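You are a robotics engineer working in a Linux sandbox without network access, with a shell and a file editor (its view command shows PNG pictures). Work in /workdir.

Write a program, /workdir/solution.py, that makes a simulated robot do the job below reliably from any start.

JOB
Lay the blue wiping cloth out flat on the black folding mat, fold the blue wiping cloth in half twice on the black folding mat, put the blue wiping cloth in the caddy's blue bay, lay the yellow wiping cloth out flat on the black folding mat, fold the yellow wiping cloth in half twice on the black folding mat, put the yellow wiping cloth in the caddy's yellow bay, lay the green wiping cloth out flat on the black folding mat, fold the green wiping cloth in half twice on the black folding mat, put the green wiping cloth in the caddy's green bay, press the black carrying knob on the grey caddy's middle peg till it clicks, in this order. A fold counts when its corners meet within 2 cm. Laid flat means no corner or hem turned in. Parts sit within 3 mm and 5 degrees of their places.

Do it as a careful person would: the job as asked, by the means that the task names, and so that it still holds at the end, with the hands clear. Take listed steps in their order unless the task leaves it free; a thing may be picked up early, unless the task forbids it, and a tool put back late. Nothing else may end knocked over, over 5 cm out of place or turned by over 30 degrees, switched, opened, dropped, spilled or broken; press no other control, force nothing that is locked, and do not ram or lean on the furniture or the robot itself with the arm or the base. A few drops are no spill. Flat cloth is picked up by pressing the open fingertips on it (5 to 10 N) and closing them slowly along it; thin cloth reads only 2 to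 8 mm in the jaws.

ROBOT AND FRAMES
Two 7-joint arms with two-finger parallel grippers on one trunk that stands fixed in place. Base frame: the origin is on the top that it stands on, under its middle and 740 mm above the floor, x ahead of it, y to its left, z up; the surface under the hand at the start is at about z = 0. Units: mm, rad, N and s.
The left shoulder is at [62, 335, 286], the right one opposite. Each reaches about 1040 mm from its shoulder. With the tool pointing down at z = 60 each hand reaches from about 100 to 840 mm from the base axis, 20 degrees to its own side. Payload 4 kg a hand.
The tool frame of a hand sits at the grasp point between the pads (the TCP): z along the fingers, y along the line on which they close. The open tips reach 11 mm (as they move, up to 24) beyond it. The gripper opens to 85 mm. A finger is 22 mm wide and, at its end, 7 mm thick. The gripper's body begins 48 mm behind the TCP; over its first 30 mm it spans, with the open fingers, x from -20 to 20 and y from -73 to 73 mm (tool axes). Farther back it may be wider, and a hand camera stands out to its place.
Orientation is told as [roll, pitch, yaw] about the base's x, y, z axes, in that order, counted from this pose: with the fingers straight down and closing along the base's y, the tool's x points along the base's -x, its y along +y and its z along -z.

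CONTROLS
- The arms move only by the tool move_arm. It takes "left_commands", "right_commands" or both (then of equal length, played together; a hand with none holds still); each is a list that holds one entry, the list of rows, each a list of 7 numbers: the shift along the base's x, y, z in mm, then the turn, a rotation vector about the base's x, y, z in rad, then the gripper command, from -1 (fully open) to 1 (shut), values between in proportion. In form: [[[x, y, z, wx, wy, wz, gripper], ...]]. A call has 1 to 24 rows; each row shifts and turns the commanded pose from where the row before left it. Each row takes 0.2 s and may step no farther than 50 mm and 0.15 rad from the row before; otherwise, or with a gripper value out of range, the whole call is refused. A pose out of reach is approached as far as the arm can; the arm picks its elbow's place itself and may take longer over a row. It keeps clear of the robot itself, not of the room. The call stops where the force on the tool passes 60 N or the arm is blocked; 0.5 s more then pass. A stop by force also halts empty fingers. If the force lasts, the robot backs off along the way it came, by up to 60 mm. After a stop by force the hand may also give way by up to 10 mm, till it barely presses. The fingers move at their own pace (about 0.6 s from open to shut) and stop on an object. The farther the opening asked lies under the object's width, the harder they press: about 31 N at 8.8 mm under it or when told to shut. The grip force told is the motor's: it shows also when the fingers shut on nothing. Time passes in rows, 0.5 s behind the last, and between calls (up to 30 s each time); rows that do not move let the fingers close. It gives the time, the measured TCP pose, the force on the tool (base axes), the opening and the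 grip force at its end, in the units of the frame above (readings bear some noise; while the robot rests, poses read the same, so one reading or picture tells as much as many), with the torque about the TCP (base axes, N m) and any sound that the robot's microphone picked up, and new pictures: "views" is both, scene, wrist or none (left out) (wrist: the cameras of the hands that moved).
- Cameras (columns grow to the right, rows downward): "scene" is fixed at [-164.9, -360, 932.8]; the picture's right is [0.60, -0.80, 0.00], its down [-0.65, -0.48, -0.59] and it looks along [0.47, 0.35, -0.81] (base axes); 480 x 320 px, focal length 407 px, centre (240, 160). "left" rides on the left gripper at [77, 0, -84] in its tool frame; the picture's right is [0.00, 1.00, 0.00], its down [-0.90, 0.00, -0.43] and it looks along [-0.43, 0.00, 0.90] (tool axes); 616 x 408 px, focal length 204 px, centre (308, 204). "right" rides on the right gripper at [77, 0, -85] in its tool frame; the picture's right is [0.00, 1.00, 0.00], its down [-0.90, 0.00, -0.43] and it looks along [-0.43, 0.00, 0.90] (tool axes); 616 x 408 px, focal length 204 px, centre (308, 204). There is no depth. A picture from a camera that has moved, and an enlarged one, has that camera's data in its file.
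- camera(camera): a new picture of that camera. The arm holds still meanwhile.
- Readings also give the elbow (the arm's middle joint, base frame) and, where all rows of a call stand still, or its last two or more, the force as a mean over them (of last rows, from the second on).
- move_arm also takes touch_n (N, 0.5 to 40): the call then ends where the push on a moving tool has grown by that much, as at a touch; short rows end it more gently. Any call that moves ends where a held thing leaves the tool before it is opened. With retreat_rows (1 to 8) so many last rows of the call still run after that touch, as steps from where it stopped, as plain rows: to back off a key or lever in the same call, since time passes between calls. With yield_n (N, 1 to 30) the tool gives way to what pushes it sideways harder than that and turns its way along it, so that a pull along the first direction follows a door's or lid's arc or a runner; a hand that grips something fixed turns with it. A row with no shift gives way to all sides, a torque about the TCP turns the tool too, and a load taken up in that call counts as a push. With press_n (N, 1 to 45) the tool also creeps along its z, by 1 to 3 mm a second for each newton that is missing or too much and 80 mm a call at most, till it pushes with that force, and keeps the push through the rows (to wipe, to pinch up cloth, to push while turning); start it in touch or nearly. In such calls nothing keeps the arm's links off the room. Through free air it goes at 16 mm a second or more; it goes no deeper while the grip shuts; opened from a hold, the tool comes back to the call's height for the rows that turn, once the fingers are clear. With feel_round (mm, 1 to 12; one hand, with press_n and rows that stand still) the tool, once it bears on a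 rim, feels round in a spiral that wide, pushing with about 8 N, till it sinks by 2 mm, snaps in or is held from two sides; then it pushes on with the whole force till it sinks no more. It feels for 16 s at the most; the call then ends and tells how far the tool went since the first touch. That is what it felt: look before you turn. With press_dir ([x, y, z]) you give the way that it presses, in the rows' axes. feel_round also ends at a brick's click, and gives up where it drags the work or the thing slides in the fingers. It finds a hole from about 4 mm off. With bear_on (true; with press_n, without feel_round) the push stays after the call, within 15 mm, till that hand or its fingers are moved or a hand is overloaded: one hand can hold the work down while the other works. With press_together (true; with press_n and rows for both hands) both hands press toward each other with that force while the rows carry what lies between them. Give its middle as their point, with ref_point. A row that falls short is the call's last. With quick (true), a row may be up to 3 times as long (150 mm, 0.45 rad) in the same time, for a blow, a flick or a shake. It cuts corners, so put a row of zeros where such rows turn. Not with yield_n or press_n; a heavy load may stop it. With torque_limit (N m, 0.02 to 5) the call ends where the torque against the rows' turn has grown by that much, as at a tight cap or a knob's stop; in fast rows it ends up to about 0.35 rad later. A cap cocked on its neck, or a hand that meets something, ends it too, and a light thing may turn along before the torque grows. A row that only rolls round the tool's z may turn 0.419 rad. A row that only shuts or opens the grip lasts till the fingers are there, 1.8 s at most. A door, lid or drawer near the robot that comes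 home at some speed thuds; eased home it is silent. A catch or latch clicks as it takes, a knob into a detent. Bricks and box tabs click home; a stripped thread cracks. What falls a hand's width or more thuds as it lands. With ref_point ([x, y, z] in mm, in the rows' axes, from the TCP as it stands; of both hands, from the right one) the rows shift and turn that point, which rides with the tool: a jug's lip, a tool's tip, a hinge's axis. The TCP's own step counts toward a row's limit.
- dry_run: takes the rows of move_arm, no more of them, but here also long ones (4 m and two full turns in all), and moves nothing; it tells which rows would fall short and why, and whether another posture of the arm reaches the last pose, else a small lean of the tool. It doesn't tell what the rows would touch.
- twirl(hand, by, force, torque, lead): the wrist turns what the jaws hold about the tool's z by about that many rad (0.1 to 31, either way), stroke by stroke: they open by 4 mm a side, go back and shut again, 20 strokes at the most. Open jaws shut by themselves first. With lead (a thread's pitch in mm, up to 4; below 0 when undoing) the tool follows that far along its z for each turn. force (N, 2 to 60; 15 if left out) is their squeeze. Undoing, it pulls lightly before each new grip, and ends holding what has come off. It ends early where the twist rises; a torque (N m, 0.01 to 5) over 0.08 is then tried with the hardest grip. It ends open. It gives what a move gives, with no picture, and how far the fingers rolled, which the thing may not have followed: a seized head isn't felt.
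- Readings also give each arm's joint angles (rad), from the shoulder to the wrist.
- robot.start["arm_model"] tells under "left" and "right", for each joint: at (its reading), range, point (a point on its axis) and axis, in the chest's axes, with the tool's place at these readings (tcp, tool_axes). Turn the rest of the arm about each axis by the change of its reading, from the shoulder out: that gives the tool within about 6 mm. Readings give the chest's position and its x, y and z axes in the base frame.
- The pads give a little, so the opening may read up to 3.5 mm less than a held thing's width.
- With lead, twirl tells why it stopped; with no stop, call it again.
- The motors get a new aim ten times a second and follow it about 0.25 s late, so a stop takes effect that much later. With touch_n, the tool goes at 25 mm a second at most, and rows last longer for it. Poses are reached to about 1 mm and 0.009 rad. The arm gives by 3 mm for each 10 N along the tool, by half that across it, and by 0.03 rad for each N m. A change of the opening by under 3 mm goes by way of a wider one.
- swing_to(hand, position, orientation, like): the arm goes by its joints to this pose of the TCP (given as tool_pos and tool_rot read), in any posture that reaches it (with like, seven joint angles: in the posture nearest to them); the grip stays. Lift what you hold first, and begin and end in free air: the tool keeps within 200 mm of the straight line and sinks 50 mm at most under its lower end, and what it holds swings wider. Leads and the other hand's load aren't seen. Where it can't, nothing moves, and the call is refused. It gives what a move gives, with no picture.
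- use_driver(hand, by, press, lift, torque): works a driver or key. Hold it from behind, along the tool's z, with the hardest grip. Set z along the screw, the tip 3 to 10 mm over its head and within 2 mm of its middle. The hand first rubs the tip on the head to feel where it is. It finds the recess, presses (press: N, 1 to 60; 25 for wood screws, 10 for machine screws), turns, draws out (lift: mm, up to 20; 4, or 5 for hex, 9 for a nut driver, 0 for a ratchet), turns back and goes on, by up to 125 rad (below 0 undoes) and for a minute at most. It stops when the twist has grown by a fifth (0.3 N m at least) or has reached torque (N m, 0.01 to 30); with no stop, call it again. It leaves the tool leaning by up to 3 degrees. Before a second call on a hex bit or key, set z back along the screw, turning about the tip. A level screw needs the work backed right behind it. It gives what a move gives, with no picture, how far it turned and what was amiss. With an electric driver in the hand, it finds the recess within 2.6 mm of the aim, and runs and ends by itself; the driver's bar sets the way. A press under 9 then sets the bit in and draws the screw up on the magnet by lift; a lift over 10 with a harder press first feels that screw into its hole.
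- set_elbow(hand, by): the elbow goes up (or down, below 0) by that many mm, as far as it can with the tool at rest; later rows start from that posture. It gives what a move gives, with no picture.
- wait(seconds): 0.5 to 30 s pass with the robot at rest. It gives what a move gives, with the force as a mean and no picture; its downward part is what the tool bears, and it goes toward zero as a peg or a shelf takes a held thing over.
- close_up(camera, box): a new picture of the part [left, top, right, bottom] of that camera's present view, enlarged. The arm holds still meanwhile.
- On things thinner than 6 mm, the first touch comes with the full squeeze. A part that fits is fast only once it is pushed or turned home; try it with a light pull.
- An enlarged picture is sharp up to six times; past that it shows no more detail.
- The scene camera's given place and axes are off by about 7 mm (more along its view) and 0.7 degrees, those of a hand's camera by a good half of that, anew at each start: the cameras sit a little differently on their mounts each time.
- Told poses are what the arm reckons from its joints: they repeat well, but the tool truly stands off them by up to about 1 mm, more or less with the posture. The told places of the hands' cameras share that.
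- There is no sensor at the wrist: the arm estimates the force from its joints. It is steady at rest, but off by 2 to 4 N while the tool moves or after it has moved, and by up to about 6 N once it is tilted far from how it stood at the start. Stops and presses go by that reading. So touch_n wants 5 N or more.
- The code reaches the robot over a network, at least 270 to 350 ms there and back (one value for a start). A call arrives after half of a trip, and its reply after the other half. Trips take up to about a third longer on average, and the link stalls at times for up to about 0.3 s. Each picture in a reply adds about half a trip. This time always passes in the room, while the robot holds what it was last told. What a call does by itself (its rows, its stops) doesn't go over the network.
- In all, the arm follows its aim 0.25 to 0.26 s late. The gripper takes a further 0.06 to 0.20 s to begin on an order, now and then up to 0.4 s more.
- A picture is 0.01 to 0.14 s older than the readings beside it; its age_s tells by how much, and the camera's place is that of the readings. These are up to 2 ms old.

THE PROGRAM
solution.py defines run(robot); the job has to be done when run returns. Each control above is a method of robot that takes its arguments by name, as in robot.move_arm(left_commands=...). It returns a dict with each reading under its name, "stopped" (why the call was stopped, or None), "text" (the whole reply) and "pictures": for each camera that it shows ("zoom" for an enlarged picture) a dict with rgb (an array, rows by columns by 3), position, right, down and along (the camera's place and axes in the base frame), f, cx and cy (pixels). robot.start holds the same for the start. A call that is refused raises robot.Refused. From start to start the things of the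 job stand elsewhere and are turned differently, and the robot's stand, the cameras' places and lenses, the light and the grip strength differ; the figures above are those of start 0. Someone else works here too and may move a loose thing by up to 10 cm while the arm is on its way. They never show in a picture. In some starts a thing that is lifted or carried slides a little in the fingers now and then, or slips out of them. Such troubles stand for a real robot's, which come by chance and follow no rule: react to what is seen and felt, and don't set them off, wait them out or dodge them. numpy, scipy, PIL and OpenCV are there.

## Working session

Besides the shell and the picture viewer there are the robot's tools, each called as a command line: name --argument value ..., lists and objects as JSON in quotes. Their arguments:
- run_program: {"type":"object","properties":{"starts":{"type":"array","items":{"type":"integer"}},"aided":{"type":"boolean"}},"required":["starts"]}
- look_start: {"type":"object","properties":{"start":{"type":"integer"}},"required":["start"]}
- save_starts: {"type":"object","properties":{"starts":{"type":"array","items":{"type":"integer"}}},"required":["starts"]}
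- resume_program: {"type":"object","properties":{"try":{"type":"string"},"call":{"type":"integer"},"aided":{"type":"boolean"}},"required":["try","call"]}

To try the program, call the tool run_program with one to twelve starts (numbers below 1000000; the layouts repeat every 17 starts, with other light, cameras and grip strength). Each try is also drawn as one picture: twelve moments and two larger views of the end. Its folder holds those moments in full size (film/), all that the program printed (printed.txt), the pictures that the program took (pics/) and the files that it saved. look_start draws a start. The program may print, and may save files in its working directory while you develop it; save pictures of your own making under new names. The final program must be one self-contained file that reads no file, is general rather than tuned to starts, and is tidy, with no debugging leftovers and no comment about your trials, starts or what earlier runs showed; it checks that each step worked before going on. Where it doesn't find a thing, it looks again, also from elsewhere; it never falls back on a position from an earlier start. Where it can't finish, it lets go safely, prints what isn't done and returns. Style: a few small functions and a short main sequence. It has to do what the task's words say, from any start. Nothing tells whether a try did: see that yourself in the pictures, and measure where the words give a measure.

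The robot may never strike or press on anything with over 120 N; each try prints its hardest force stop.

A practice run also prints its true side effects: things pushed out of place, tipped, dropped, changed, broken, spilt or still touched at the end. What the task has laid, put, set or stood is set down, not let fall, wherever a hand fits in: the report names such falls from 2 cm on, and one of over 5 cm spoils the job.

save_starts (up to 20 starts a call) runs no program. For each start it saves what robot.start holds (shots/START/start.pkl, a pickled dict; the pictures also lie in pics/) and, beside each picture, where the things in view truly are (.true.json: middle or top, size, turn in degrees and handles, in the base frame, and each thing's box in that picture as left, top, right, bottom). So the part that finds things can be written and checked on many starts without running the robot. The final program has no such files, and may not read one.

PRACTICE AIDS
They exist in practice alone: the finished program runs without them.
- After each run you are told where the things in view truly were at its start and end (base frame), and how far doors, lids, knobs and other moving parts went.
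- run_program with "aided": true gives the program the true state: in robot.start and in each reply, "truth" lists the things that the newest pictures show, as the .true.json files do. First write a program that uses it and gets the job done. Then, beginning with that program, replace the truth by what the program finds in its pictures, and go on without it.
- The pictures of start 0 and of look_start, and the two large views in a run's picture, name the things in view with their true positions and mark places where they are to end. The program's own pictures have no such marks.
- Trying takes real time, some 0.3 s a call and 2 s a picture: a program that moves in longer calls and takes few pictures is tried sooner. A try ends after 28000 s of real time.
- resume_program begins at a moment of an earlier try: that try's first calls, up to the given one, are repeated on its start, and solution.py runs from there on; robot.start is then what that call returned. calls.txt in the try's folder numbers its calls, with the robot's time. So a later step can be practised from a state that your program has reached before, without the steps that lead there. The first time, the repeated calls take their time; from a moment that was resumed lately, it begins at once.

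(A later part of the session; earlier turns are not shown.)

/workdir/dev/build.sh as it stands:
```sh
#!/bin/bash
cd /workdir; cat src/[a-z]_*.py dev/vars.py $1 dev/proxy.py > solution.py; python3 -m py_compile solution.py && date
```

```bash
cd /workdir && cat src/c_look.py src/d_cloth.py
```

```text
# ---------------------------------------------------------------- looking about

def look(hands, hand, centre, radius, level=0.0, height=306.0, turned=None, aside=0.0):
    """A picture from nearly straight above a place."""
    yaw = SIGN[hand] * (QUARTER * turned if turned else np.clip(SIGN[hand] * hands.aim[hand][3], 0.9, 4.75))
    hands.travel(hand, centre + heading(yaw) * (77 - 0.3 * radius) + aside * X, height, yaw)
    return hands.picture(hand, np.r_[centre, level], radius)


def search(what, places, find):
    """Looks at one place after the other till the thing is found."""
    for place in places:
        found = find(np.array(place, float))
        if found is not None:
            return found
    raise Failed(f"{what} was not found")


def around(centre, reach):
    return [centre + reach * way for way in (0, X, -X, -Y, 0.3 * Y)]


def park(hands, hand):
    """Takes an empty hand up and to its own side of the work."""
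    place, shoulder = np.array([420.0, 200.0 if hand == "left" else -400.0]), SHOULDER[hand][:2]
    if hands.aim[hand][2] < 100:
        hands.move({hand: [hands.to(hand, z=110)]})
    if length(hands.place("left") - hands.place("right")) < 190:
        hands.move({hand: [hands.to(hand, hands.place(hand) + 130 * SIGN[hand] * Y)]})
    if SIGN[hand] * (place - hands.place(hand))[1] > 1:
        yaw = hands.aim[hand][3] + bearing(place - shoulder) - bearing(hands.place(hand) - shoulder)
        hands.travel(hand, place, 200, yaw)


def calibrate(hands, hand, centre, radius, level, height, find):
    """Sees one thing from three poses, which tells how the camera sits on the hand."""
    terms, places = [], []
    for turned, aside in ((3, 0), (1, 0.35 * height), (1, -0.35 * height)):
        picture = look(hands, hand, centre, radius, level, height, turned, aside)
        found, eye = find(picture), picture["position"]
        if found is None:
            return None
        slope = (found - eye[:2]) / (eye[2] - level)
        terms.append(np.c_[np.eye(2), np.c_[np.eye(2), slope] @ attitude(hands.measured(hand)).as_matrix()])
        places.append(found)
    solution = np.linalg.lstsq(np.vstack(terms), np.concatenate(places), rcond=None)[0]
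    dbg('CALIB', hand, np.round(solution, 1).tolist().__str__())  #D
    if length(solution[2:]) > 30:
        return None
    hands.camera_error[hand] += solution[2:]
    return solution[:2]


class Bench:
    """Where the mat and the caddy stand."""

    def __init__(self, hands):
        self.hands = hands
        hands.swing("left", np.array([420.0, 220.0]), 280, QUARTER)
        hands.swing("right", np.array([400.0, -200.0]), 306, -QUARTER)
        tag('mat')  #D
        rough = search("the mat", around(np.array([340.0, -100.0]), 90), self.see_mat)
        middle = search("the mat's middle", around(rough.centre, 20), lambda place: calibrate(
            hands, "right", place, 220, 2, 306, lambda picture: getattr(find_mat(picture, place), "centre", None)))
        self.mat = search("the mat", around(middle, 20), self.see_mat)
        self.work = self.mat.centre + np.clip([360, -85] - self.mat.centre, -12, [25, 10])
        dbg('MAT', self.mat.centre, self.mat.size)  #D
        park(hands, "right")
        tag('caddy')  #D
        self.caddy = search("the caddy", around(np.array([360.0, 220.0]), 80), self.see_caddy)
        search("the peg", around(self.caddy, 10), lambda place: calibrate(
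            hands, "left", place, 40, WALL, 130, lambda picture: find_peg(picture, place, 40)))

    def see_mat(self, place):
        return find_mat(look(self.hands, "right", place, 240, turned=1), place)

    def see_caddy(self, place):
        """The caddy's middle, which lies between the two bays that are farthest apart."""
        plan = Plan(look(self.hands, "left", place, 240, turned=1), place)
        labels = [find_label(plan, colour) for colour in HUES]
        if None in labels:
            return None
        pairs = itertools.combinations([label.centre for label in labels], 2)
        middle = np.mean(max(pairs, key=lambda pair: length(pair[0] - pair[1])), axis=0)
        self.bays = {colour: label.axes @ (label.centre - middle) for colour, label in zip(HUES, labels)}
        self.axes = labels[0].axes
        return middle

    def see_bay(self, colour, places, height=306.0):
        """A bay's label, which also tells where the caddy stands by now."""
        label = search(f"the {colour} bay", places, lambda place: find_label(
            Plan(look(self.hands, "left", place, 220, height=height, turned=1), place), colour))
        self.caddy, self.axes = label.centre - self.bays[colour] @ label.axes, label.axes
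        return label

    def see_knob(self):
        """The knob, found from afar and then measured from near by."""
        def find(place):
            rough = find_knob(look(self.hands, "left", place, 230, turned=1), place, 230)
            return None if rough is None else find_knob(look(self.hands, "left", rough, 55, 51, 150, 1), rough, 55)

        park(self.hands, "right")
        return search("the knob", around(self.caddy + 40 * X, 120), find)

    def see_peg(self):
        self.caddy = search("the peg", around(self.caddy, 70), lambda place: find_peg(
            look(self.hands, "left", place, 50, WALL, 130, 1), place, 50))
        return self.caddy

    def see_cloth(self, colour, place=None, radius=200):
        """The cloth, wherever it lies outside the caddy."""
        def find(place, radius=240, again=True):
            plan = Plan(look(self.hands, "right", place, radius), place, radius + 20)
            outside = abs(plan.points - self.caddy).max(2) > 160
            rings = plan.outlines(plan.coloured(colour) & outside, 1500)
            cloth = Cloth(plan, rings[0]) if rings else None
            return find(cloth.centre, again=False) if cloth and again and not cloth.whole else cloth

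        park(self.hands, "left")
        elsewhere = around(self.mat.centre - 280 * Y, 100) + around(self.mat.centre, 100)
        return find(self.work if place is None else place, radius) or search(f"the {colour} cloth", elsewhere, find)


# ---------------------------------------------------------------- handling cloth

def hover(hands, spots, gap, lean=np.zeros(2)):
    """Brings each hand over its spot (place, yaw); the left turns first and then comes in from its side."""
    for hand in HANDS:
        if hand not in spots or (hand == "left" and len(spots) == 2):
            park(hands, hand)
    for hand in sorted(spots, reverse=True):
        place, yaw = spots[hand]
        if hand == "left" and len(spots) == 2:
            hands.travel(hand, np.array([place[0], max(place[1], spots["right"][0][1] + 260)]), 150, yaw, gap, -lean)
            hands.move({hand: [hands.to(hand, place, 90)]})
        else:
            hands.travel(hand, place, 90, yaw, gap, lean)


def closing_yaw(hand, place, way):
    """The handier of the two yaws at which the fingers close along that way."""
    return min(bearing(across(way)), bearing(-across(way)), key=lambda yaw: abs(wrist_turn(hand, place, yaw) - 2.8))


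def knead(hands, which, gaps, z=4.0, drift=np.zeros(2)):
    """Presses the fingertips on what lies under them and takes them slowly through these gaps."""
    hands.move({hand: [hands.to(hand, z=z + 20), hands.to(hand, z=z)] for hand in which}, step=35, least=2)
    steps = [hands.aim[which[0]][6]] * 2
    for gap in gaps + 2 * gaps[-1:]:
        steps += [*np.linspace(steps[-1], gap, round(abs(gap - steps[-1]) / 7) + 1)[1:], gap]
    shortening = 13.5 * (np.array(steps) / 85) ** 2.7
    heights = z - np.maximum(shortening - shortening[0], 0)
    hands.move({hand: [hands.to(hand, hands.place(hand) + gap * drift + row % 2 * 1.5 * heading(hands.aim[hand][3]),
                                heights[row], gap=gap) for row, gap in enumerate(steps)] for hand in which}, press_n=7)


def pinch(hands, which, z=4.0):
    knead(hands, which, [0], z)
    dbg('PINCHED', [hands.opening(h) for h in which], [hands.reading[h + '_finger_force'] for h in which])  #D
    if not hands.holding(which):
        raise Failed("the fingers did not get the cloth")


def carry(hands, paths, step):
    if not hands.move(paths, step=step) or not hands.holding(paths):
        dbg('LOST', [hands.opening(h) for h in paths], [hands.reading[h + '_finger_force'] for h in paths])  #D
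        raise Failed("a hand lost its hold or was stopped on the way")


def drape(hands, ends, way, drop, drag, end_z=10.0):
    """Lowers what hangs by drop from the fingertips while drawing it along, to end at these places."""
    course = [(drop + 43 + drag, drop + 18), (drop - 7 + drag, drop - 6), (0.4 * drop + 8 + 0.7 * drag, 0.7 * drop - 4),
              (0.1 * drop + 8 + 0.2 * drag, 0.35 * drop), (0, end_z)]
    paths = {hand: [hands.to(hand, end - way * back, z) for back, z in course] for hand, end in ends.items()}
    carry(hands, {hand: path[:1] for hand, path in paths.items()}, 22)
    carry(hands, {hand: path[1:] for hand, path in paths.items()}, 20)


def let_go(hands, which, gap=44):
    """Opens the fingers and takes them up."""
    hands.move({hand: [hands.to(hand, z=hands.aim[hand][2] + up, gap=gap) for up in (2, 30, 100)] for hand in which},
               least=3)


def set_down(hands):
    """After a step went wrong: lowers whatever is still held and lets go of it."""
    busy = [hand for hand in HANDS if hands.aim[hand][6] < 1]
    high = [hand for hand in busy if hands.aim[hand][2] > 25]
    if any(hands.holding([hand]) for hand in high):
        hands.move({hand: [hands.to(hand, z=min(70, hands.aim[hand][2]))] for hand in high}, step=30)
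        hands.move({hand: [hands.to(hand, z=20)] for hand in high}, step=5, touch_n=8)
    if busy:
        let_go(hands, busy)


# ---------------------------------------------------------------- laying out flat

def clearance(poses):
    """The room between two upright hands, each given as (x, y, yaw)."""
    discs = np.array([[0, 0, 55], [0, 52, 18], [0, -52, 18], [-82, 0, 22]])
    a, b = (pose[:2] + discs[:, :2] @ [heading(pose[2]), across(heading(pose[2]))] for pose in poses)
    return (length(a[:, None] - b) - discs[:, 2:] - discs[:, 2]).min()


def plan_lift(bench, grips, way):
    """For an edge in each hand: the cost and the courses that bring the hands side by side, ready to draw that way."""
    spots = {hand: grip[0] for hand, grip in grips.items()}
    chord, middle = spots["left"] - spots["right"], (spots["left"] + spots["right"]) / 2
    turn = np.arctan2(chord[0], chord[1])
    if abs(turn) > 1.85 or any(length(spots[hand] - SHOULDER[hand][:2]) > 700 for hand in HANDS):
        return None
    parts = np.linspace(0, 1, 5)
    middles = np.linspace(middle, bench.work - 60 * way, 5)
    halves = heading(bearing(chord) + parts * turn).T * length(chord) / 2
    options = {hand: [] for hand in HANDS}
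    for hand, skew, flip in itertools.product(HANDS, (0, 0.3, -0.3, 0.6, -0.6), (0, np.pi)):
        edge, places = bearing(grips[hand][1]), middles + SIGN[hand] * halves
        untwist = (bearing(across(way)) - edge - turn + np.pi) % (2 * np.pi) - np.pi
        yaws = wrist_yaw(hand, spots[hand], edge + skew + flip) + parts * (turn + np.clip(untwist, -1, 1))
        visited = np.r_[places, [[170, places[-1, 1]], [580, places[-1, 1]]]] - SHOULDER[hand][:2]
        wrist = SIGN[hand] * (np.r_[yaws, yaws[-1], yaws[-1]] - bearing(visited.T))
        lean = within_reach(hand, np.r_[spots[hand], 0, 0, 0, 0, 0])[4:6]
        tilt = abs(cross(heading(yaws[0]), lean))
        if abs(wrist - np.pi).max() < np.pi - 0.3 and tilt < 0.12 and length(lean) < 0.4:
            options[hand].append((abs(skew) + 6 * tilt + 0.05 * abs(wrist[0] - 2.2), np.c_[places, yaws]))
    pairs = sorted(itertools.product(*options.values()), key=lambda pair: pair[0][0] + pair[1][0])
    for (cost_left, left), (cost_right, right) in pairs:
        if min(map(clearance, zip(left, right))) > 14:
            return cost_left + cost_right + 0.3 * abs(turn), way, {"left": left, "right": right}
    return None


def likely_hems(cloth):
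    """Stretches of the outline, as (promise, first point, last point), that may be one hem of the cloth."""
    count = len(cloth.ring)
    for first, last in itertools.permutations(cloth.corners, 2):
        distance, arc = length(first.point - last.point), (last.index - first.index) % count
        fits = 0.03 if distance > SIDE + 12 else 0.2 + 1.8 * min(1, distance / arc) ** 14 * np.clip(distance / 80 - 1.9, 0, 1)
        if 140 < arc < 0.55 * count:
            yield (first.trust + 0.05) * (last.trust + 0.05) * fits, first.index + 21, first.index + arc - 21
    for corner, arc in itertools.product(cloth.corners, (150, -150, 175, -175, 200, -200)):
        straight = length(cloth.ring[(corner.index + arc) % count] - corner.point) / abs(arc)
        promise = (corner.trust + 0.05) * 0.35 * min(straight, 1) ** 6 * np.sqrt(abs(arc) / 200)
        yield promise, *sorted((corner.index + 21 * np.sign(arc), corner.index + arc))


def choose_lift(bench, cloth, held_last, chance):
    """The most promising lift that the hands can do, as (way, courses, length between the hands if it shows)."""
    best, least = None, 0.015 if cloth.spread < 0.42 and len(held_last) != 1 else 0.0005
    for promise, first, last in sorted(likely_hems(cloth), reverse=True):
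        grips = cloth.grip(first), cloth.grip(last)
        promise *= (1, 0.6, 0.05)[sum(any(length(place - old) < 55 for old in held_last) for place, _ in grips)]
        if promise < least or min(abs(place - bench.caddy).max() for place, _ in grips) < 205:
            continue
        for order, way in ((grips, -X), (grips[::-1], X)):
            lift = plan_lift(bench, dict(zip(HANDS, order)), way)
            worth = lift and promise * np.exp(-0.4 * lift[0]) * chance.uniform(0.7, 1)
            if lift and worth > least:
                span = length(grips[0][0] - grips[1][0])
                best, least = (way, lift[2], span if span > max(190, 0.95 * (last - first)) else None), worth
                note = promise, lift[0], grips[0][0], grips[1][0], span, last - first  #D
    if best: dbg('PAIR', *note)  #D
    return best


def shake(hands):
    swings = (50, -50, 50, -50, 50, -50, 50, -50, -50, 50, 50, 0, 0, 0, 0, 0)
    carry(hands, {hand: [hands.to(hand, hands.place(hand) + swing * X) for swing in swings] for hand in HANDS}, 125)


def lift_and_lay(hands, bench, way, courses, span):
    """Lifts the cloth by two points of an edge, draws it out over the mat and tells where it let go."""
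    hover(hands, {hand: (course[0, :2], course[0, 2]) for hand, course in courses.items()}, 44)
    pinch(hands, HANDS)
    carry(hands, {hand: [hands.to(hand, pose[:2], z, pose[2]) for pose, z in zip(course, (110, 200, 250, 275, 285))]
                  for hand, course in courses.items()}, 35)
    if span is None:
        hands.move({hand: [hands.to(hand, bench.work - 60 * way + SIGN[hand] * 135 * Y)] for hand in HANDS},
                   step=4, touch_n=5)
        span = length(hands.place("left") - hands.place("right")) - 6
    dbg('SPAN', span, way); tr('up')  #D
    if span > 260 and hands.holding(["right"]):
        let_go(hands, ["left"])
        park(hands, "left")
        return trail(hands, bench)
    if V['shake']:  #D
        shake(hands)
    end = bench.work + 100 * way
    drag = 40 if way[0] < 0 else np.clip(end[0] - 247 - 170, -15, 40)
    drape(hands, {hand: end + SIGN[hand] * span / 2 * Y for hand in HANDS}, way, 204, drag, V['endz'])
    let_go(hands, HANDS)
    return [hands.place(hand) for hand in HANDS]


def trail(hands, bench):
    """Lets the cloth hang from the right hand and draws it out slantwise over the mat."""
    way = unit(Y - X)
    end, place = bench.work + 135 * way, hands.place("right")
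    turn = np.clip(wrist_turn("right", place, hands.aim["right"][3]), 1.2, 5)
    carry(hands, {"right": [hands.to("right", z=max(200, hands.aim["right"][2])),
                            hands.to("right", end - 310 * way, 350, 0.5 - turn)]}, 35)
    drape(hands, {"right": end}, way, 290, -20, 8)
    let_go(hands, ["right"])
    return [end]


def draw_onto_mat(hands, bench, cloth, chance):
    """Takes the cloth by one corner; slides it onto the mat, or lays it anew if it is there already."""
    toward = np.zeros(2) if bench.mat.holds(cloth.centre, -20) else unit(bench.work - cloth.centre)

    def promise(choice):
        place, way = cloth.grip(choice[1])
        lean = within_reach("right", np.r_[place, 0, 0, 0, 0, 0])[4:6]
        awkward = 6 * abs(cross(way, lean)) + length(lean) + 3 * (abs(place - bench.caddy).max() < 205)
        return choice[0] + (place - cloth.centre) @ toward / 150 - awkward + chance.uniform(0, 0.3)

    choices = [(corner.trust, corner.index + side) for corner in cloth.corners for side in (21, -21)]
    place, way = cloth.grip(max(choices + [(0.1, index) for index in range(0, len(cloth.ring), 30)], key=promise)[1])
    hover(hands, {"right": (place, closing_yaw("right", place, across(way)))}, 44)
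    pinch(hands, ["right"], 3)
    if not toward.any():
        return trail(hands, bench)
    end = bench.work + 105 * toward
    yaw = np.clip(hands.aim["right"][3], -5, -0.3)
    carry(hands, {"right": [hands.to("right", place + 20 * toward, V['low']), hands.to("right", end - 20 * toward, V['low'], yaw),
                            hands.to("right", end, 12, yaw)]}, 25)
    let_go(hands, ["right"])
    return [end]


def smooth(hands, corners, goals):
    """Presses on the tips of two opposite corners with the shut fingers and strokes them to their places."""
    pairs = dict(zip(HANDS, sorted(zip(corners, goals), key=lambda pair: -pair[1][1])))
    hover(hands, {hand: (corner.front + V['tip'] * corner.inward, SIGN[hand] * QUARTER)
                  for hand, (corner, _) in pairs.items()}, 0)
    hands.move({hand: [hands.to(hand, z=25), hands.to(hand, z=5)] for hand in HANDS}, step=35, least=2)
    hands.move({hand: [hands.to(hand), hands.to(hand, hands.place(hand) + goal - corner.ideal - corner.inward)]
                for hand, (corner, goal) in pairs.items()}, step=8, least=3, press_n=6)
    hands.move({hand: [hands.to(hand, z=110)] for hand in HANDS})


def open_flap(hands, bench, fold, inward, depth, on_top):
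    """Opens a corner or hem that is turned in along a fold, and presses it flat.

    A flap on top is swept out by one finger while the other pins the cloth. One underneath is scooped up,
    and stays behind when the fingers open again."""
    hand, depth = "left" if fold[1] > bench.work[1] + 60 else "right", np.clip(depth, 14, 30)
    yaw = closing_yaw(hand, fold, inward)
    if on_top:
        hover(hands, {hand: (fold + (depth + 20) * inward, yaw)}, 0, -0.05 * inward)
        knead(hands, [hand], [min(2 * depth + 28, 80)], drift=-inward / 2)
    else:
        hover(hands, {hand: (fold + (depth / 2 - 6) * inward, yaw)}, depth + 18)
        knead(hands, [hand], [8, depth + 22])
    hands.move({hand: [hands.to(hand, z=30)] + [hands.to(hand, fold, z, gap=0) for z in (30, 30, 1, 1, 60)]}, least=2)


class Square:
    """A cloth that lies nearly open: its corners, matched to their places on the mat."""

    def __init__(self, bench, cloth, corners):
        self.goals = bench.work + SIDE / 2 * np.array([[1, 1], [-1, 1], [-1, -1], [1, -1]]) @ bench.mat.axes
        self.corners = min((corners[k:] + corners[:k] for k in range(4)),
                           key=lambda order: length([corner.ideal for corner in order] - self.goals).sum())
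        self.points = points = np.array([corner.ideal for corner in self.corners])
        self.dent = cloth.dent(corners)
        sides, diagonals = length(points - np.roll(points, 1, 0)), length(points[:2] - points[2:])
        self.misses = length(points - self.goals).reshape(2, 2).sum(0) - diagonals
        self.placed = (sides.min() > SIDE - 9 and diagonals.min() > 1.414 * SIDE - 10 and abs(cloth.box.angle) < 0.15
                       and bench.mat.holds(cloth.ring, -4).all() and all(corner.sharp for corner in corners))
        self.flat = self.placed and cloth.spread > 0.96 and self.dent[0] < 6
        dbg('SQUARE', sum(c.sharp for c in corners), sides, diagonals, length(points - self.goals), cloth.spread, cloth.creases[:, 2].max(), 'dent', self.dent[0], [c.feat for c in self.corners])  #D


def touch_up(hands, bench, cloth, square, done, chance):
    """Does the next thing that a nearly open cloth needs; done lists what has been done to it so far."""
    def last(slot):
        return next((deed for deed, slots in done[::-1] if slot in slots), None)

    flaps = [([slot], corner.front, corner.inward, corner.missing) for slot, corner in enumerate(square.corners)
             if not corner.sharp and (last(slot) == "smoothed" or (not last(slot) and corner.missing > 12))]
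    if square.placed and square.dent[0] >= 6 and done and done[-1][0] == "smoothed":
        flaps.append(([], *square.dent[1:], 20))
    if flaps:
        slots, fold, inward, depth = flaps[0]
        on_top = chance.random() < (0.8 if cloth.roughness(fold, max(depth, 14) + 8) > 0.065 else 0.2)
        done.append(("opened", slots))
        dbg('ACT', 'top' if on_top else 'under', *slots, depth, cloth.roughness(fold, max(depth, 14) + 8))  #D
        return open_flap(hands, bench, fold, inward, depth, on_top)
    first = max((0, 1), key=lambda k: square.misses[k] + 25 * [last(k), last(k + 2)].count("opened")
                - 200 * (done[-1:] == [("smoothed", [k, k + 2])]))
    done.append(("smoothed", [first, first + 2]))
    dbg('ACT smooth', first, V['tip'])  #D
    smooth(hands, square.corners[first::2], square.goals[first::2])


def lay_flat(hands, bench, colour, chance):
    """Works on the cloth till it lies flat and square on the mat, and returns its corners."""
    done, held_last = [], []
    for _ in range(V['rounds']):
        tag(colour + '_see', colour)  #D
        cloth = bench.see_cloth(colour)
        corners = cloth.square()
        tr('see'); vary_lay(); tag('')  #D
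        square = corners and Square(bench, cloth, corners)
        if square and square.flat:
            return square.points
        try:
            if square and len(done) < 10 and max(corner.missing for corner in corners) < 38:
                touch_up(hands, bench, cloth, square, done, chance)
                continue
            done = []
            lift = bench.mat.holds(cloth.centre, 10) and choose_lift(bench, cloth, held_last, chance)
            dbg('ACT', *(('lift', V['endz'], V['shake']) if lift else ('draw', V['low'])))  #D
            held_last = lift_and_lay(hands, bench, *lift) if lift else draw_onto_mat(hands, bench, cloth, chance)
        except (Failed, hands.robot.Refused) as trouble:
            dbg('FAILED', trouble)  #D
            set_down(hands)
    raise Failed(f"the {colour} cloth would not lie flat")
```

```bash
cd /workdir && cat src/e_fold.py src/f_knob.py
```

```text
# ---------------------------------------------------------------- folding and stowing

def see_folded(bench, colour, size):
    """The folded cloth's rectangle, if it has the size that an even fold gives."""
    tag(colour + '_fold')  #D
    box = bench.see_cloth(colour, radius=160).box
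    dbg('FOLDED', box.size, box.filled, box.angle, box.centre); tr('folded'); tag('')  #D
    if abs(box.size - size).max() > 18 or box.filled < 0.88:
        raise Failed(f"a fold of the {colour} cloth is uneven")
    return box


def fold(hands, spots, way, lean=np.zeros(2)):
    """Lifts the cloth by both ends of a middle line, so that its halves hang together, and lays it down."""
    hover(hands, spots, 44, lean)
    pinch(hands, HANDS)
    carry(hands, {hand: [hands.to(hand, z=126)] for hand in HANDS}, 15)
    tr('up'); peek(hands)  #D
    drape(hands, {hand: hands.place(hand) + 45 * way for hand in HANDS}, way, 102, V['drag'])
    let_go(hands, HANDS)


def fold_twice(hands, bench, colour, corners):
    near, far = corners[1:3].mean(0), corners[[0, 3]].mean(0)
    along = unit(far - near)
    dbg('ACT fold', V['drag'], V['half'])  #D
    fold(hands, {"left": (near + 22 * along, bearing(along)), "right": (far - 22 * along, bearing(-along))},
         across(along))
    strip = see_folded(bench, colour, (SIDE + 4, SIDE / 2))
    along, side = strip.axes
    fold(hands, {hand: (strip.centre + SIGN[hand] * V['half'] * side, bearing(-SIGN[hand] * side)) for hand in HANDS},
         along, 0.145 * side)
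    return see_folded(bench, colour, (SIDE / 2, SIDE / 2))


def stow(hands, bench, colour, pack, label):
    """Takes the folded cloth by the loop of its last fold and draws it over the bay's wall into the bay."""
    def at(place, z, **more):
        return hands.to("left", place, z, **more)

    along = pack.axes[0]
    loop = pack.centre + (pack.size[0] / 2 - V['bite']) * along
    dbg('ACT stow', V['bite'], V['z3'])  #D
    hover(hands, {"left": (loop, pack.angle + QUARTER)}, 34)
    hands.move({"left": [at(loop, 35), at(loop, V['z3']), at(loop, V['z3'], gap=0)]}, least=3)
    dbg('PINCHED', hands.opening('left'), hands.reading['left_finger_force'], hands.reading['left_contact_force'])  #D
    carry(hands, {"left": [at(loop - 25 * along, 70), at(loop - 70 * along, 165)]}, 20)
    tr('up3')  #D
    before = label.centre - 110 * label.axes[0]
    carry(hands, {"left": [at(before, 165)]}, 30)
    tag(colour + '_held')  #D
    label = bench.see_bay(colour, around(before, -90), 165)
    tag('')  #D
    course = ((-104, 160), (-102, 147), (-55, 98), (-5, 60), (30, 32), (50, 12))
    path = [at(label.centre + x * label.axes[0], z, yaw=label.angle + QUARTER) for x, z in course]
    carry(hands, {"left": path[:1]}, 15)
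    carry(hands, {"left": path[1:]}, 15)
    let_go(hands, ["left"], 20)
    return label


def check_stowed(hands, colour, label):
    """The folded cloth must cover the label, lettering and all, and stand out little beyond it."""
    tag(colour + '_bay')  #D
    plan = Plan(look(hands, "left", label.centre, 130, height=240, turned=1), label.centre, 130, z=10)
    mask = plan.coloured(colour)
    rings, covered = plan.outlines(mask, 5000), mask[label.holds(plan.points, -8)].mean()
    tr('bay'); tag('')  #D
    if rings: dbg('STOWED', Box(rings[0]).size, Box(rings[0]).filled, Box(rings[0]).centre - label.centre, covered, Cloth(plan, rings[0]).roughness(label.centre, 90))  #D
    if not (rings and covered > 0.97 and label.holds(rings[0], 22).all() and Box(rings[0]).size.max() < 142):
        raise Failed(f"the {colour} cloth does not lie folded in its bay")


def take_from_caddy(hands, bench, colour, chance):
    """Brings a cloth that lies badly in or on the caddy back to the mat."""
    park(hands, "right")
    for _ in range(5):
        tag(colour + '_back')  #D
        plan = Plan(look(hands, "left", bench.caddy, 200, turned=1), bench.caddy, 170, z=10)
        tag('')  #D
        mask, local = plan.coloured(colour), (plan.points - bench.caddy) @ bench.axes.T
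        off_label = abs(local - bench.bays[colour]).max(2)
        strays = mask & (off_label > 68)
        if strays.sum() < 900 and mask[off_label < 52].mean() < 0.93:
            return
        room = np.minimum(cv2.distanceTransform(np.uint8(mask), cv2.DIST_L2, 3), 22) ** 4 * (1 + 4 * strays)
        room = np.float64(room * (abs(abs(local) - 82) < (48, 60)).all(2)).ravel() + 1e-9
        place = chance.choice(plan.points.reshape(-1, 2), p=room / room.sum())
        try:
            hover(hands, {"left": (place, QUARTER)}, 44)
            hands.move({"left": [hands.to("left", z=5)]}, step=5, touch_n=6)
            pinch(hands, ["left"], hands.aim["left"][2])
            carry(hands, {"left": [hands.to("left", z=290), hands.to("left", bench.work - 100 * X, 290)]}, 30)
            drape(hands, {"left": bench.work + 60 * X}, X, 170, 0, 20)
        except Failed:
            pass
        set_down(hands)


def put_away(hands, bench, colour, chance):
    """Lays one cloth flat, folds it and stows it, beginning anew if a step goes wrong."""
    for _ in range(V['tries']):
        try:
            corners = lay_flat(hands, bench, colour, chance)
            vary_fold()  #D
            fold_twice(hands, bench, colour, corners)
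            label = clear_bay(hands, bench, colour)
            pack = see_folded(bench, colour, (SIDE / 2, SIDE / 2))
            return check_stowed(hands, colour, stow(hands, bench, colour, pack, label))
        except (Failed, hands.robot.Refused) as trouble:
            dbg('FAILED', trouble)  #D
            reason = trouble
            set_down(hands)
            take_from_caddy(hands, bench, colour, chance)
    raise Failed(reason)


# ---------------------------------------------------------------- the knob

def over_knob(hands, place, z, gap):
    """The left hand's pose for a knob at that place; it leans so that the elbow keeps off the room's wall."""
    return hands.to("left", place + 2 * Y, z, QUARTER, 0.27 * Y, gap)


def has_knob(hands):
    return 31 < hands.opening("left") < 39


def pick_knob(hands, bench):
    for _ in range(4):
        tag('knob', 'black carry')  #D
        knob = bench.see_knob()
        dbg('KNOB', knob); tr('knob'); tag('')  #D
        hands.move({"left": [over_knob(hands, knob, z, 56) for z in (100, 62)]})
        if hands.move({"left": [over_knob(hands, knob, 40, 56)]}, step=5, touch_n=10) or hands.aim["left"][2] < 44:
            hands.move({"left": [hands.to("left", gap=0)]}, least=3)
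            hands.move({"left": [hands.to("left", z=110)]}, step=25)
            if has_knob(hands):
                return
        let_go(hands, ["left"], 56)
    raise Failed("the knob could not be picked up")


def lower_knob(hands, place, above, lowest):
    """Brings the knob over a place and down till it bears on something; tells whether it is still held."""
    hands.move({"left": [over_knob(hands, place, z, 0) for z in (110, above)]}, step=25)
    hands.move({"left": [hands.to("left", z=lowest)]}, step=3, touch_n=6)
    return has_knob(hands)


def stand_knob_aside(hands, bench):
    """Stands the held knob in the bay that has no label."""
    lower_knob(hands, bench.caddy - sum(bench.bays.values()) @ bench.axes, 55, 36)
    let_go(hands, ["left"], 56)


def clear_bay(hands, bench, colour):
    """Finds a bay, and takes the knob out of it if it stands there."""
    for _ in range(4):
        tag('bay')  #D
        knob = bench.see_knob()
        if abs(bench.axes @ (knob - bench.caddy) - bench.bays[colour]).max() > 82:
            return bench.see_bay(colour, around(bench.caddy - 20 * Y, 70))
        pick_knob(hands, bench)
        stand_knob_aside(hands, bench)
        tag('', colour)  #D
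    raise Failed(f"the knob is in the {colour} bay")


def press_knob_on(hands, bench):
    """Sets the knob on the peg and presses till the click is heard."""
    for _ in range(5):
        pick_knob(hands, bench)
        tag('peg')  #D
        peg = bench.see_peg()
        dbg('PEG', peg); tag('')  #D
        if lower_knob(hands, peg, 100, 66):
            for options in ({"press_n": 25, "feel_round": 6}, {"press_n": 40, "feel_round": 9}):
                hands.move({"left": [hands.measured("left")]}, least=3, press_dir=[0, 0, -1], **options)
                tr('felt')  #D
                if hands.clicked():
                    return let_go(hands, ["left"], 60)
        hands.move({"left": [hands.to("left", z=110)]}, step=5)
        if has_knob(hands):
            stand_knob_aside(hands, bench)
    raise Failed("the knob did not click onto the peg")


# ---------------------------------------------------------------- the job

def run(robot):
    hands, chance = Hands(robot), np.random.default_rng(0)
    to_do = [f"folding and stowing the {colour} cloth" for colour in HUES] + ["pressing the knob on"]
    try:
        bench = Bench(hands)
        for colour in V['colours']:
            put_away(hands, bench, colour, chance)
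            to_do.pop(0)
        press_knob_on(hands, bench)
        dbg('DONE'); tag('final'); look(hands, "left", bench.caddy, 190, turned=1)  #D
    except (Failed, robot.Refused) as trouble:
        print(f"Stopped: {trouble}. Not done: {', '.join(to_do)}.")
        set_down(hands)
```

```bash
cd /workdir && cat dev/sum.py && cat dev/res.py dev/show.sh dev/x.sh && echo "V['colours']=[]" > dev/k.py && dev/build.sh dev/k.py
```

```text
"""one line per start: sum.py 032"""
import sys,glob,re
for d in sorted(glob.glob(f'runs/{sys.argv[1]}*'),key=lambda d:int(d.split('start')[1])):
    out=[]; last=''
    for l in open(d+'/log.txt'):
        w=l.split()
        if not w: continue
        if l[0]=='#': last=' '.join(w[:3]); n=w[0]
        elif w[0]=='TRUTH' and w[2]=='see': out.append(f"|{w[1][0]}{n} {w[5][1:] if w[5][0]=='0' else w[5]}")
        elif w[0]=='SEEN': out.append(f"|{w[1][0]}{n} {w[2]}")
        elif w[0]=='ACT': out.append(w[1][:2]+':'+','.join(x.replace('.00','').replace('.50','.5') for x in w[2:]))
        elif w[0]=='SPAN': out.append('s'+w[1].split('.')[0])
        elif w[0]=='SQUARE': out.append('Q'+w[1])
        elif w[0]=='FAILED': out.append('!'+('miss' if 'did not get' in l else 'lost' if 'lost' in l else ' '.join(w[1:7])))
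        elif w[0]=='EXC': out.append('EXC')
        elif w[0]=='TEXT' and re.search('blocked|limit',l): out.append('['+(re.findall(r'\(([^()]* on [^()]*)\)',l) or ['stop'])[0]+']')
        elif w[0]=='TRUTH' and w[2] in('folded','bay'): out.append(f"<{w[2]} {w[9]}>")
    print(d.split('start')[1],last,' '.join(out))

def resume(robot):
    """hands and bench from the truth, for resumed experiments"""
    g=Hands(robot)
    for h in HANDS:
        r=g.reading; g.aim[h][3]=bearing(g.place(h)-SHOULDER[h][:2])+SIGN[h]*(np.pi-r[h+'_joint angles'][6]); g.aim[h][6]=0 if r[h+'_finger_force']>3 else r[h+'_opening']; g.aim[h]=g.measured(h)
    robot.camera(camera='scene')
    b=Bench.__new__(Bench); b.hands=g; m=np.array(true('black fold')['top'][:2])
    b.mat=Box(m+np.array([[166,150],[-166,150],[-166,-150],[166,-150.]])); b.work=m+np.clip([360,-85]-m,-12,[25,10]); b.caddy=np.array([m[0],248.])
    b.bays=dict(blue=np.array([-82.5,-82.5]),yellow=np.array([-82.5,82.5]),green=np.array([82.5,-82.5]))
    for h,e in V.get('cal',{}).items(): g.camera_error[h]=np.array(e,float)
    vary_lay(); vary_fold()
    return g,b
def closeup(g,p,t,h='right',rad=50):
    g.travel(h,np.array(p[:2],float)+heading(g.aim[h][3])*25,75,g.aim[h][3],85); tag(t); g.picture(h,np.r_[p[:2],5],rad); tag('')
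def own(): return np.array(true(_ST['name'])['own_corners'])[:,:2]
#!/bin/bash
# newest run: grep of log + montage of tagged pictures
cd /workdir; date; D=$(ls -d runs/* | tail -1); echo $D; grep -E "${1:-TRUTH|FAIL|EXC|Error|leant|blocked|reach|REFUS}" $D/log.txt | cut -c1-${CW:-170}; W=${W:-460} python3 dev/m.py v/a.png ${COLS:-4} $(ls $D/c*.jpg | grep -v '_.jpg')
#!/bin/bash
cd /workdir; cat dev/res.py dev/$1.py > /tmp/e.py; dev/build.sh /tmp/e.py
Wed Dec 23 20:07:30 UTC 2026
```

run_program --starts '[0,3,8,14,5,11]' --aided true

```text
start 0: the program ran to its end; ended at 269 s after 109 calls; force stops 0; side effects: none; picture: runs/044_start0/film.png
truly, at the start (base frame, mm): blue wiping cloth middle [311.0, -80.0, 17.0], its own corners [[380.0, 11.0, 3.0], [357.0, -106.0, 3.0], [292.0, -200.0, 23.0], [257.0, -50.0, 3.0]], 40% lying open; black folding mat top [360.0, -95.0, 2.0], turned -90.0 degrees; caddy's blue bay top [278.0, 166.0, 4.0], turned -90.0 degrees; yellow wiping cloth middle [267.0, -376.0, 16.0], its own corners [[228.0, -382.0, 1.0], [260.0, -469.0, 2.0], [338.0, -311.0, 1.0], [189.0, -277.0, 3.0]], 41% lying open; caddy's yellow bay top [278.0, 331.0, 4.0], turned -90.0 degrees; green wiping cloth middle [505.0, -386.0, 14.0], its own corners [[393.0, -314.0, 1.0], [535.0, -343.0, 1.0], [596.0, -387.0, 1.0], [523.0, -507.0, 7.0]], 40% lying open; caddy's green bay top [443.0, 166.0, 4.0], turned -90.0 degrees; black carrying knob middle [510.0, 359.0, 29.0], turned -4.0 degrees; hand paste tin middle [670.0, -260.0, 30.0], turned -90.0 degrees; hairnet box middle [670.0, -460.0, 35.0], turned -87.0 degrees; glove box middle [670.0, 140.0, 30.0], turned -93.0 degrees; grey caddy middle [360.0, 248.0, 27.0], turned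 -90.0 degrees; swab box middle [670.0, -70.0, 23.0], turned -91.0 degrees
truly, at the end (base frame, mm): blue wiping cloth middle [311.0, -80.0, 17.0], its own corners [[380.0, 11.0, 3.0], [357.0, -106.0, 3.0], [292.0, -200.0, 23.0], [257.0, -50.0, 3.0]], 40% lying open; black folding mat top [360.0, -95.0, 2.0], turned -90.0 degrees; caddy's blue bay top [341.0, 196.0, 4.0], turned -90.0 degrees; yellow wiping cloth middle [267.0, -376.0, 16.0], its own corners [[228.0, -382.0, 1.0], [260.0, -469.0, 2.0], [338.0, -311.0, 1.0], [189.0, -277.0, 3.0]], 41% lying open; caddy's yellow bay top [341.0, 361.0, 4.0], turned -90.0 degrees; green wiping cloth middle [505.0, -386.0, 14.0], its own corners [[393.0, -314.0, 1.0], [535.0, -343.0, 1.0], [596.0, -387.0, 1.0], [523.0, -507.0, 7.0]], 40% lying open; caddy's green bay top [506.0, 195.0, 4.0], turned -90.0 degrees; black carrying knob middle [423.0, 278.0, 63.0], turned -8.0 degrees; grey caddy middle [423.0, 278.0, 27.0], turned -90.0 degrees; hairnet box middle [670.0, -460.0, 35.0], turned -87.0 degrees; hand paste tin middle [670.0, -260.0, 30.0], turned -90.0 degrees; glove box middle [670.0, 140.0, 30.0], turned -93.0 degrees
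Stopped: the knob could not be picked up. Not done: folding and stowing the blue cloth, folding and stowing the yellow cloth, folding and stowing the green cloth, pressing the knob on.

start 3: the program ran to its end; ended at 101 s after 39 calls; force stops 0; side effects: none; picture: runs/044_start3/film.png
truly, at the start (base frame, mm): blue wiping cloth middle [322.0, -119.0, 16.0], its own corners [[384.0, -26.0, 3.0], [365.0, -140.0, 3.0], [355.0, -238.0, 11.0], [269.0, -97.0, 3.0]], 41% lying open; black folding mat top [360.0, -95.0, 2.0], turned -90.0 degrees; caddy's blue bay top [278.0, 165.0, 4.0], turned -90.0 degrees; yellow wiping cloth middle [280.0, -384.0, 17.0], its own corners [[225.0, -385.0, 19.0], [236.0, -473.0, 1.0], [383.0, -318.0, 1.0], [223.0, -278.0, 1.0]], 41% lying open; caddy's yellow bay top [278.0, 330.0, 4.0], turned -90.0 degrees; green wiping cloth middle [486.0, -381.0, 21.0], its own corners [[454.0, -296.0, 1.0], [549.0, -347.0, 1.0], [562.0, -432.0, 1.0], [461.0, -483.0, 9.0]], 29% lying open; caddy's green bay top [443.0, 165.0, 4.0], turned -90.0 degrees; black carrying knob middle [442.0, 233.0, 29.0], turned 84.0 degrees; glove box middle [670.0, 140.0, 30.0], turned -93.0 degrees; swab box middle [670.0, -70.0, 23.0], turned -91.0 degrees; hand paste tin middle [670.0, -260.0, 30.0], turned -90.0 degrees; hairnet box middle [670.0, -460.0, 35.0], turned -87.0 degrees; grey caddy middle [360.0, 248.0, 27.0], turned -90.0 degrees
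truly, at the end (base frame, mm): blue wiping cloth middle [322.0, -119.0, 16.0], its own corners [[384.0, -26.0, 3.0], [365.0, -140.0, 3.0], [355.0, -238.0, 11.0], [269.0, -97.0, 3.0]], 41% lying open; black folding mat top [360.0, -95.0, 2.0], turned -90.0 degrees; caddy's blue bay top [277.0, 165.0, 4.0], turned -90.0 degrees; yellow wiping cloth middle [280.0, -384.0, 17.0], its own corners [[225.0, -385.0, 19.0], [236.0, -473.0, 1.0], [383.0, -318.0, 1.0], [223.0, -278.0, 1.0]], 41% lying open; caddy's yellow bay top [277.0, 330.0, 4.0], turned -90.0 degrees; green wiping cloth middle [486.0, -381.0, 21.0], its own corners [[454.0, -296.0, 1.0], [549.0, -347.0, 1.0], [562.0, -432.0, 1.0], [461.0, -483.0, 9.0]], 29% lying open; caddy's green bay top [442.0, 165.0, 4.0], turned -90.0 degrees; black carrying knob middle [360.0, 248.0, 63.0], turned 85.0 degrees; hairnet box middle [670.0, -460.0, 35.0], turned -87.0 degrees; grey caddy middle [360.0, 248.0, 27.0], turned -90.0 degrees; hand paste tin middle [670.0, -260.0, 30.0], turned -90.0 degrees; glove box middle [670.0, 140.0, 30.0], turned -93.0 degrees

start 8: the program ran to its end; ended at 102 s after 40 calls; force stops 0; side effects: none; picture: runs/044_start8/film.png
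truly, at the start (base frame, mm): blue wiping cloth middle [361.0, -55.0, 16.0], its own corners [[411.0, 36.0, 3.0], [421.0, -78.0, 3.0], [356.0, -182.0, 3.0], [312.0, -21.0, 3.0]], 44% lying open; black folding mat top [360.0, -95.0, 2.0], turned -90.0 degrees; caddy's blue bay top [278.0, 165.0, 4.0], turned -90.0 degrees; yellow wiping cloth middle [262.0, -342.0, 20.0], its own corners [[208.0, -341.0, 13.0], [224.0, -433.0, 9.0], [354.0, -282.0, 1.0], [231.0, -246.0, 1.0]], 35% lying open; green wiping cloth middle [489.0, -428.0, 15.0], its own corners [[395.0, -331.0, 2.0], [531.0, -386.0, 1.0], [581.0, -450.0, 1.0], [477.0, -552.0, 5.0]], 41% lying open; caddy's green bay top [443.0, 165.0, 4.0], turned -90.0 degrees; black carrying knob middle [510.0, 385.0, 29.0], turned -56.0 degrees; glove box middle [670.0, 140.0, 30.0], turned -93.0 degrees; hand paste tin middle [670.0, -260.0, 30.0], turned -90.0 degrees; swab box middle [670.0, -70.0, 23.0], turned -91.0 degrees; hairnet box middle [670.0, -460.0, 35.0], turned -87.0 degrees; grey caddy middle [360.0, 248.0, 27.0], turned -90.0 degrees
truly, at the end (base frame, mm): blue wiping cloth middle [361.0, -55.0, 16.0], its own corners [[411.0, 36.0, 3.0], [421.0, -78.0, 3.0], [356.0, -182.0, 3.0], [312.0, -21.0, 3.0]], 44% lying open; black folding mat top [360.0, -95.0, 2.0], turned -90.0 degrees; caddy's blue bay top [277.0, 165.0, 4.0], turned -90.0 degrees; yellow wiping cloth middle [262.0, -342.0, 20.0], its own corners [[208.0, -341.0, 13.0], [224.0, -433.0, 9.0], [354.0, -282.0, 1.0], [231.0, -246.0, 1.0]], 35% lying open; caddy's yellow bay top [277.0, 330.0, 4.0], turned -90.0 degrees; green wiping cloth middle [489.0, -428.0, 15.0], its own corners [[395.0, -331.0, 2.0], [531.0, -386.0, 1.0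], [581.0, -450.0, 1.0], [477.0, -552.0, 5.0]], 41% lying open; caddy's green bay top [442.0, 165.0, 4.0], turned -90.0 degrees; black carrying knob middle [359.0, 247.0, 63.0], turned -56.0 degrees; hairnet box middle [670.0, -460.0, 35.0], turned -87.0 degrees; grey caddy middle [359.0, 247.0, 27.0], turned -90.0 degrees; hand paste tin middle [670.0, -260.0, 30.0], turned -90.0 degrees; glove box middle [670.0, 140.0, 30.0], turned -93.0 degrees

start 14: the program ran to its end; ended at 102 s after 40 calls; force stops 0; side effects: none; picture: runs/044_start14/film.png
truly, at the start (base frame, mm): blue wiping cloth middle [319.0, -78.0, 17.0], its own corners [[386.0, 1.0, 3.0], [354.0, -95.0, 3.0], [305.0, -214.0, 31.0], [276.0, -33.0, 3.0]], 40% lying open; black folding mat top [310.0, -95.0, 2.0], turned -90.0 degrees; yellow wiping cloth middle [195.0, -398.0, 15.0], its own corners [[142.0, -400.0, 20.0], [166.0, -466.0, 1.0], [321.0, -356.0, 1.0], [161.0, -288.0, 2.0]], 39% lying open; green wiping cloth middle [449.0, -397.0, 16.0], its own corners [[330.0, -329.0, 1.0], [484.0, -328.0, 1.0], [545.0, -393.0, 1.0], [457.0, -519.0, 7.0]], 41% lying open; caddy's green bay top [393.0, 165.0, 4.0], turned -90.0 degrees; black carrying knob middle [490.0, 304.0, 26.0], turned -108.0 degrees; hairnet box middle [620.0, -460.0, 35.0], turned -87.0 degrees; glove box middle [620.0, 140.0, 30.0], turned -93.0 degrees; hand paste tin middle [620.0, -260.0, 30.0], turned -90.0 degrees; grey caddy middle [310.0, 248.0, 27.0], turned -90.0 degrees; swab box middle [620.0, -70.0, 23.0], turned -91.0 degrees
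truly, at the end (base frame, mm): blue wiping cloth middle [319.0, -78.0, 17.0], its own corners [[386.0, 1.0, 3.0], [354.0, -95.0, 3.0], [305.0, -214.0, 31.0], [276.0, -33.0, 3.0]], 40% lying open; black folding mat top [310.0, -95.0, 2.0], turned -90.0 degrees; caddy's blue bay top [227.0, 165.0, 4.0], turned -90.0 degrees; yellow wiping cloth middle [195.0, -398.0, 15.0], its own corners [[142.0, -400.0, 20.0], [166.0, -466.0, 1.0], [321.0, -356.0, 1.0], [161.0, -288.0, 2.0]], 39% lying open; caddy's yellow bay top [227.0, 330.0, 4.0], turned -90.0 degrees; green wiping cloth middle [449.0, -397.0, 16.0], its own corners [[330.0, -329.0, 1.0], [484.0, -328.0, 1.0], [545.0, -393.0, 1.0], [457.0, -519.0, 7.0]], 41% lying open; caddy's green bay top [392.0, 165.0, 4.0], turned -90.0 degrees; black carrying knob middle [310.0, 248.0, 63.0], turned -108.0 degrees; hairnet box middle [620.0, -460.0, 35.0], turned -87.0 degrees; hand paste tin middle [620.0, -260.0, 30.0], turned -90.0 degrees; grey caddy middle [310.0, 248.0, 27.0], turned -90.0 degrees; swab box middle [620.0, -70.0, 23.0], turned -91.0 degrees; glove box middle [620.0, 140.0, 30.0], turned -93.0 degrees

start 5: the program ran to its end; ended at 232 s after 80 calls; force stops 0; side effects: none; picture: runs/044_start5/film.png
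truly, at the start (base frame, mm): blue wiping cloth middle [339.0, -49.0, 17.0], its own corners [[345.0, 41.0, 3.0], [382.0, -77.0, 3.0], [373.0, -162.0, 11.0], [297.0, -19.0, 4.0]], 42% lying open; black folding mat top [360.0, -95.0, 2.0], turned -90.0 degrees; caddy's blue bay top [278.0, 166.0, 4.0], turned -90.0 degrees; yellow wiping cloth middle [246.0, -372.0, 23.0], its own corners [[181.0, -368.0, 5.0], [192.0, -438.0, 6.0], [364.0, -379.0, 1.0], [238.0, -269.0, 1.0]], 33% lying open; caddy's yellow bay top [278.0, 331.0, 4.0], turned -90.0 degrees; green wiping cloth middle [506.0, -396.0, 17.0], its own corners [[432.0, -331.0, 23.0], [527.0, -343.0, 1.0], [599.0, -369.0, 1.0], [562.0, -504.0, 7.0]], 36% lying open; caddy's green bay top [443.0, 166.0, 4.0], turned -90.0 degrees; black carrying knob middle [405.0, 313.0, 29.0], turned -152.0 degrees; grey caddy middle [360.0, 248.0, 27.0], turned -90.0 degrees; glove box middle [670.0, 140.0, 30.0], turned -93.0 degrees; swab box middle [670.0, -70.0, 23.0], turned -91.0 degrees; hand paste tin middle [670.0, -260.0, 30.0], turned -90.0 degrees
truly, at the end (base frame, mm): blue wiping cloth middle [340.0, -48.0, 16.0], its own corners [[342.0, 41.0, 2.0], [382.0, -77.0, 3.0], [372.0, -163.0, 11.0], [297.0, -19.0, 4.0]], 42% lying open; black folding mat top [360.0, -95.0, 2.0], turned -90.0 degrees; caddy's blue bay top [169.0, 159.0, 6.0], turned -102.0 degrees; yellow wiping cloth middle [246.0, -372.0, 23.0], its own corners [[181.0, -368.0, 5.0], [192.0, -438.0, 6.0], [364.0, -379.0, 1.0], [238.0, -269.0, 1.0]], 33% lying open; caddy's yellow bay top [204.0, 320.0, 5.0], turned -102.0 degrees; green wiping cloth middle [506.0, -396.0, 17.0], its own corners [[432.0, -331.0, 23.0], [527.0, -343.0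, 1.0], [599.0, -369.0, 1.0], [562.0, -504.0, 7.0]], 36% lying open; caddy's green bay top [331.0, 124.0, 6.0], turned -102.0 degrees; black carrying knob middle [268.0, 223.0, 64.0], turned -156.0 degrees; hairnet box middle [670.0, -460.0, 35.0], turned -87.0 degrees; grey caddy middle [268.0, 222.0, 28.0], turned -102.0 degrees; hand paste tin middle [670.0, -260.0, 30.0], turned -90.0 degrees

start 11: the program ran to its end; ended at 105 s after 39 calls; force stops 0; side effects: none; picture: runs/044_start11/film.png
truly, at the start (base frame, mm): blue wiping cloth middle [344.0, -61.0, 17.0], its own corners [[392.0, 33.0, 3.0], [395.0, -99.0, 4.0], [367.0, -183.0, 7.0], [296.0, -14.0, 3.0]], 40% lying open; black folding mat top [360.0, -95.0, 2.0], turned -90.0 degrees; caddy's blue bay top [278.0, 165.0, 4.0], turned -90.0 degrees; yellow wiping cloth middle [272.0, -370.0, 14.0], its own corners [[187.0, -371.0, 1.0], [208.0, -444.0, 1.0], [371.0, -325.0, 1.0], [228.0, -249.0, 5.0]], 46% lying open; caddy's yellow bay top [278.0, 330.0, 4.0], turned -90.0 degrees; green wiping cloth middle [501.0, -436.0, 15.0], its own corners [[388.0, -363.0, 1.0], [531.0, -388.0, 1.0], [592.0, -434.0, 1.0], [510.0, -556.0, 7.0]], 39% lying open; caddy's green bay top [443.0, 165.0, 4.0], turned -90.0 degrees; black carrying knob middle [423.0, 280.0, 29.0], turned -14.0 degrees; grey caddy middle [360.0, 248.0, 27.0], turned -90.0 degrees; glove box middle [670.0, 140.0, 30.0], turned -93.0 degrees; hairnet box middle [670.0, -460.0, 35.0], turned -87.0 degrees; hand paste tin middle [670.0, -260.0, 30.0], turned -90.0 degrees; swab box middle [670.0, -70.0, 23.0], turned -91.0 degrees
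truly, at the end (base frame, mm): blue wiping cloth middle [344.0, -61.0, 17.0], its own corners [[392.0, 33.0, 3.0], [395.0, -99.0, 4.0], [367.0, -183.0, 7.0], [296.0, -14.0, 3.0]], 40% lying open; black folding mat top [360.0, -95.0, 2.0], turned -90.0 degrees; caddy's blue bay top [277.0, 165.0, 4.0], turned -90.0 degrees; yellow wiping cloth middle [272.0, -370.0, 14.0], its own corners [[187.0, -371.0, 1.0], [208.0, -444.0, 1.0], [371.0, -325.0, 1.0], [228.0, -249.0, 5.0]], 46% lying open; caddy's yellow bay top [277.0, 330.0, 4.0], turned -90.0 degrees; green wiping cloth middle [501.0, -436.0, 15.0], its own corners [[388.0, -363.0, 1.0], [531.0, -388.0, 1.0], [592.0, -434.0, 1.0], [510.0, -556.0, 7.0]], 39% lying open; caddy's green bay top [442.0, 165.0, 4.0], turned -90.0 degrees; black carrying knob middle [359.0, 248.0, 63.0], turned -14.0 degrees; hairnet box middle [670.0, -460.0, 35.0], turned -87.0 degrees; grey caddy middle [359.0, 248.0, 27.0], turned -90.0 degrees; hand paste tin middle [670.0, -260.0, 30.0], turned -90.0 degrees; glove box middle [670.0, 140.0, 30.0], turned -93.0 degrees
```

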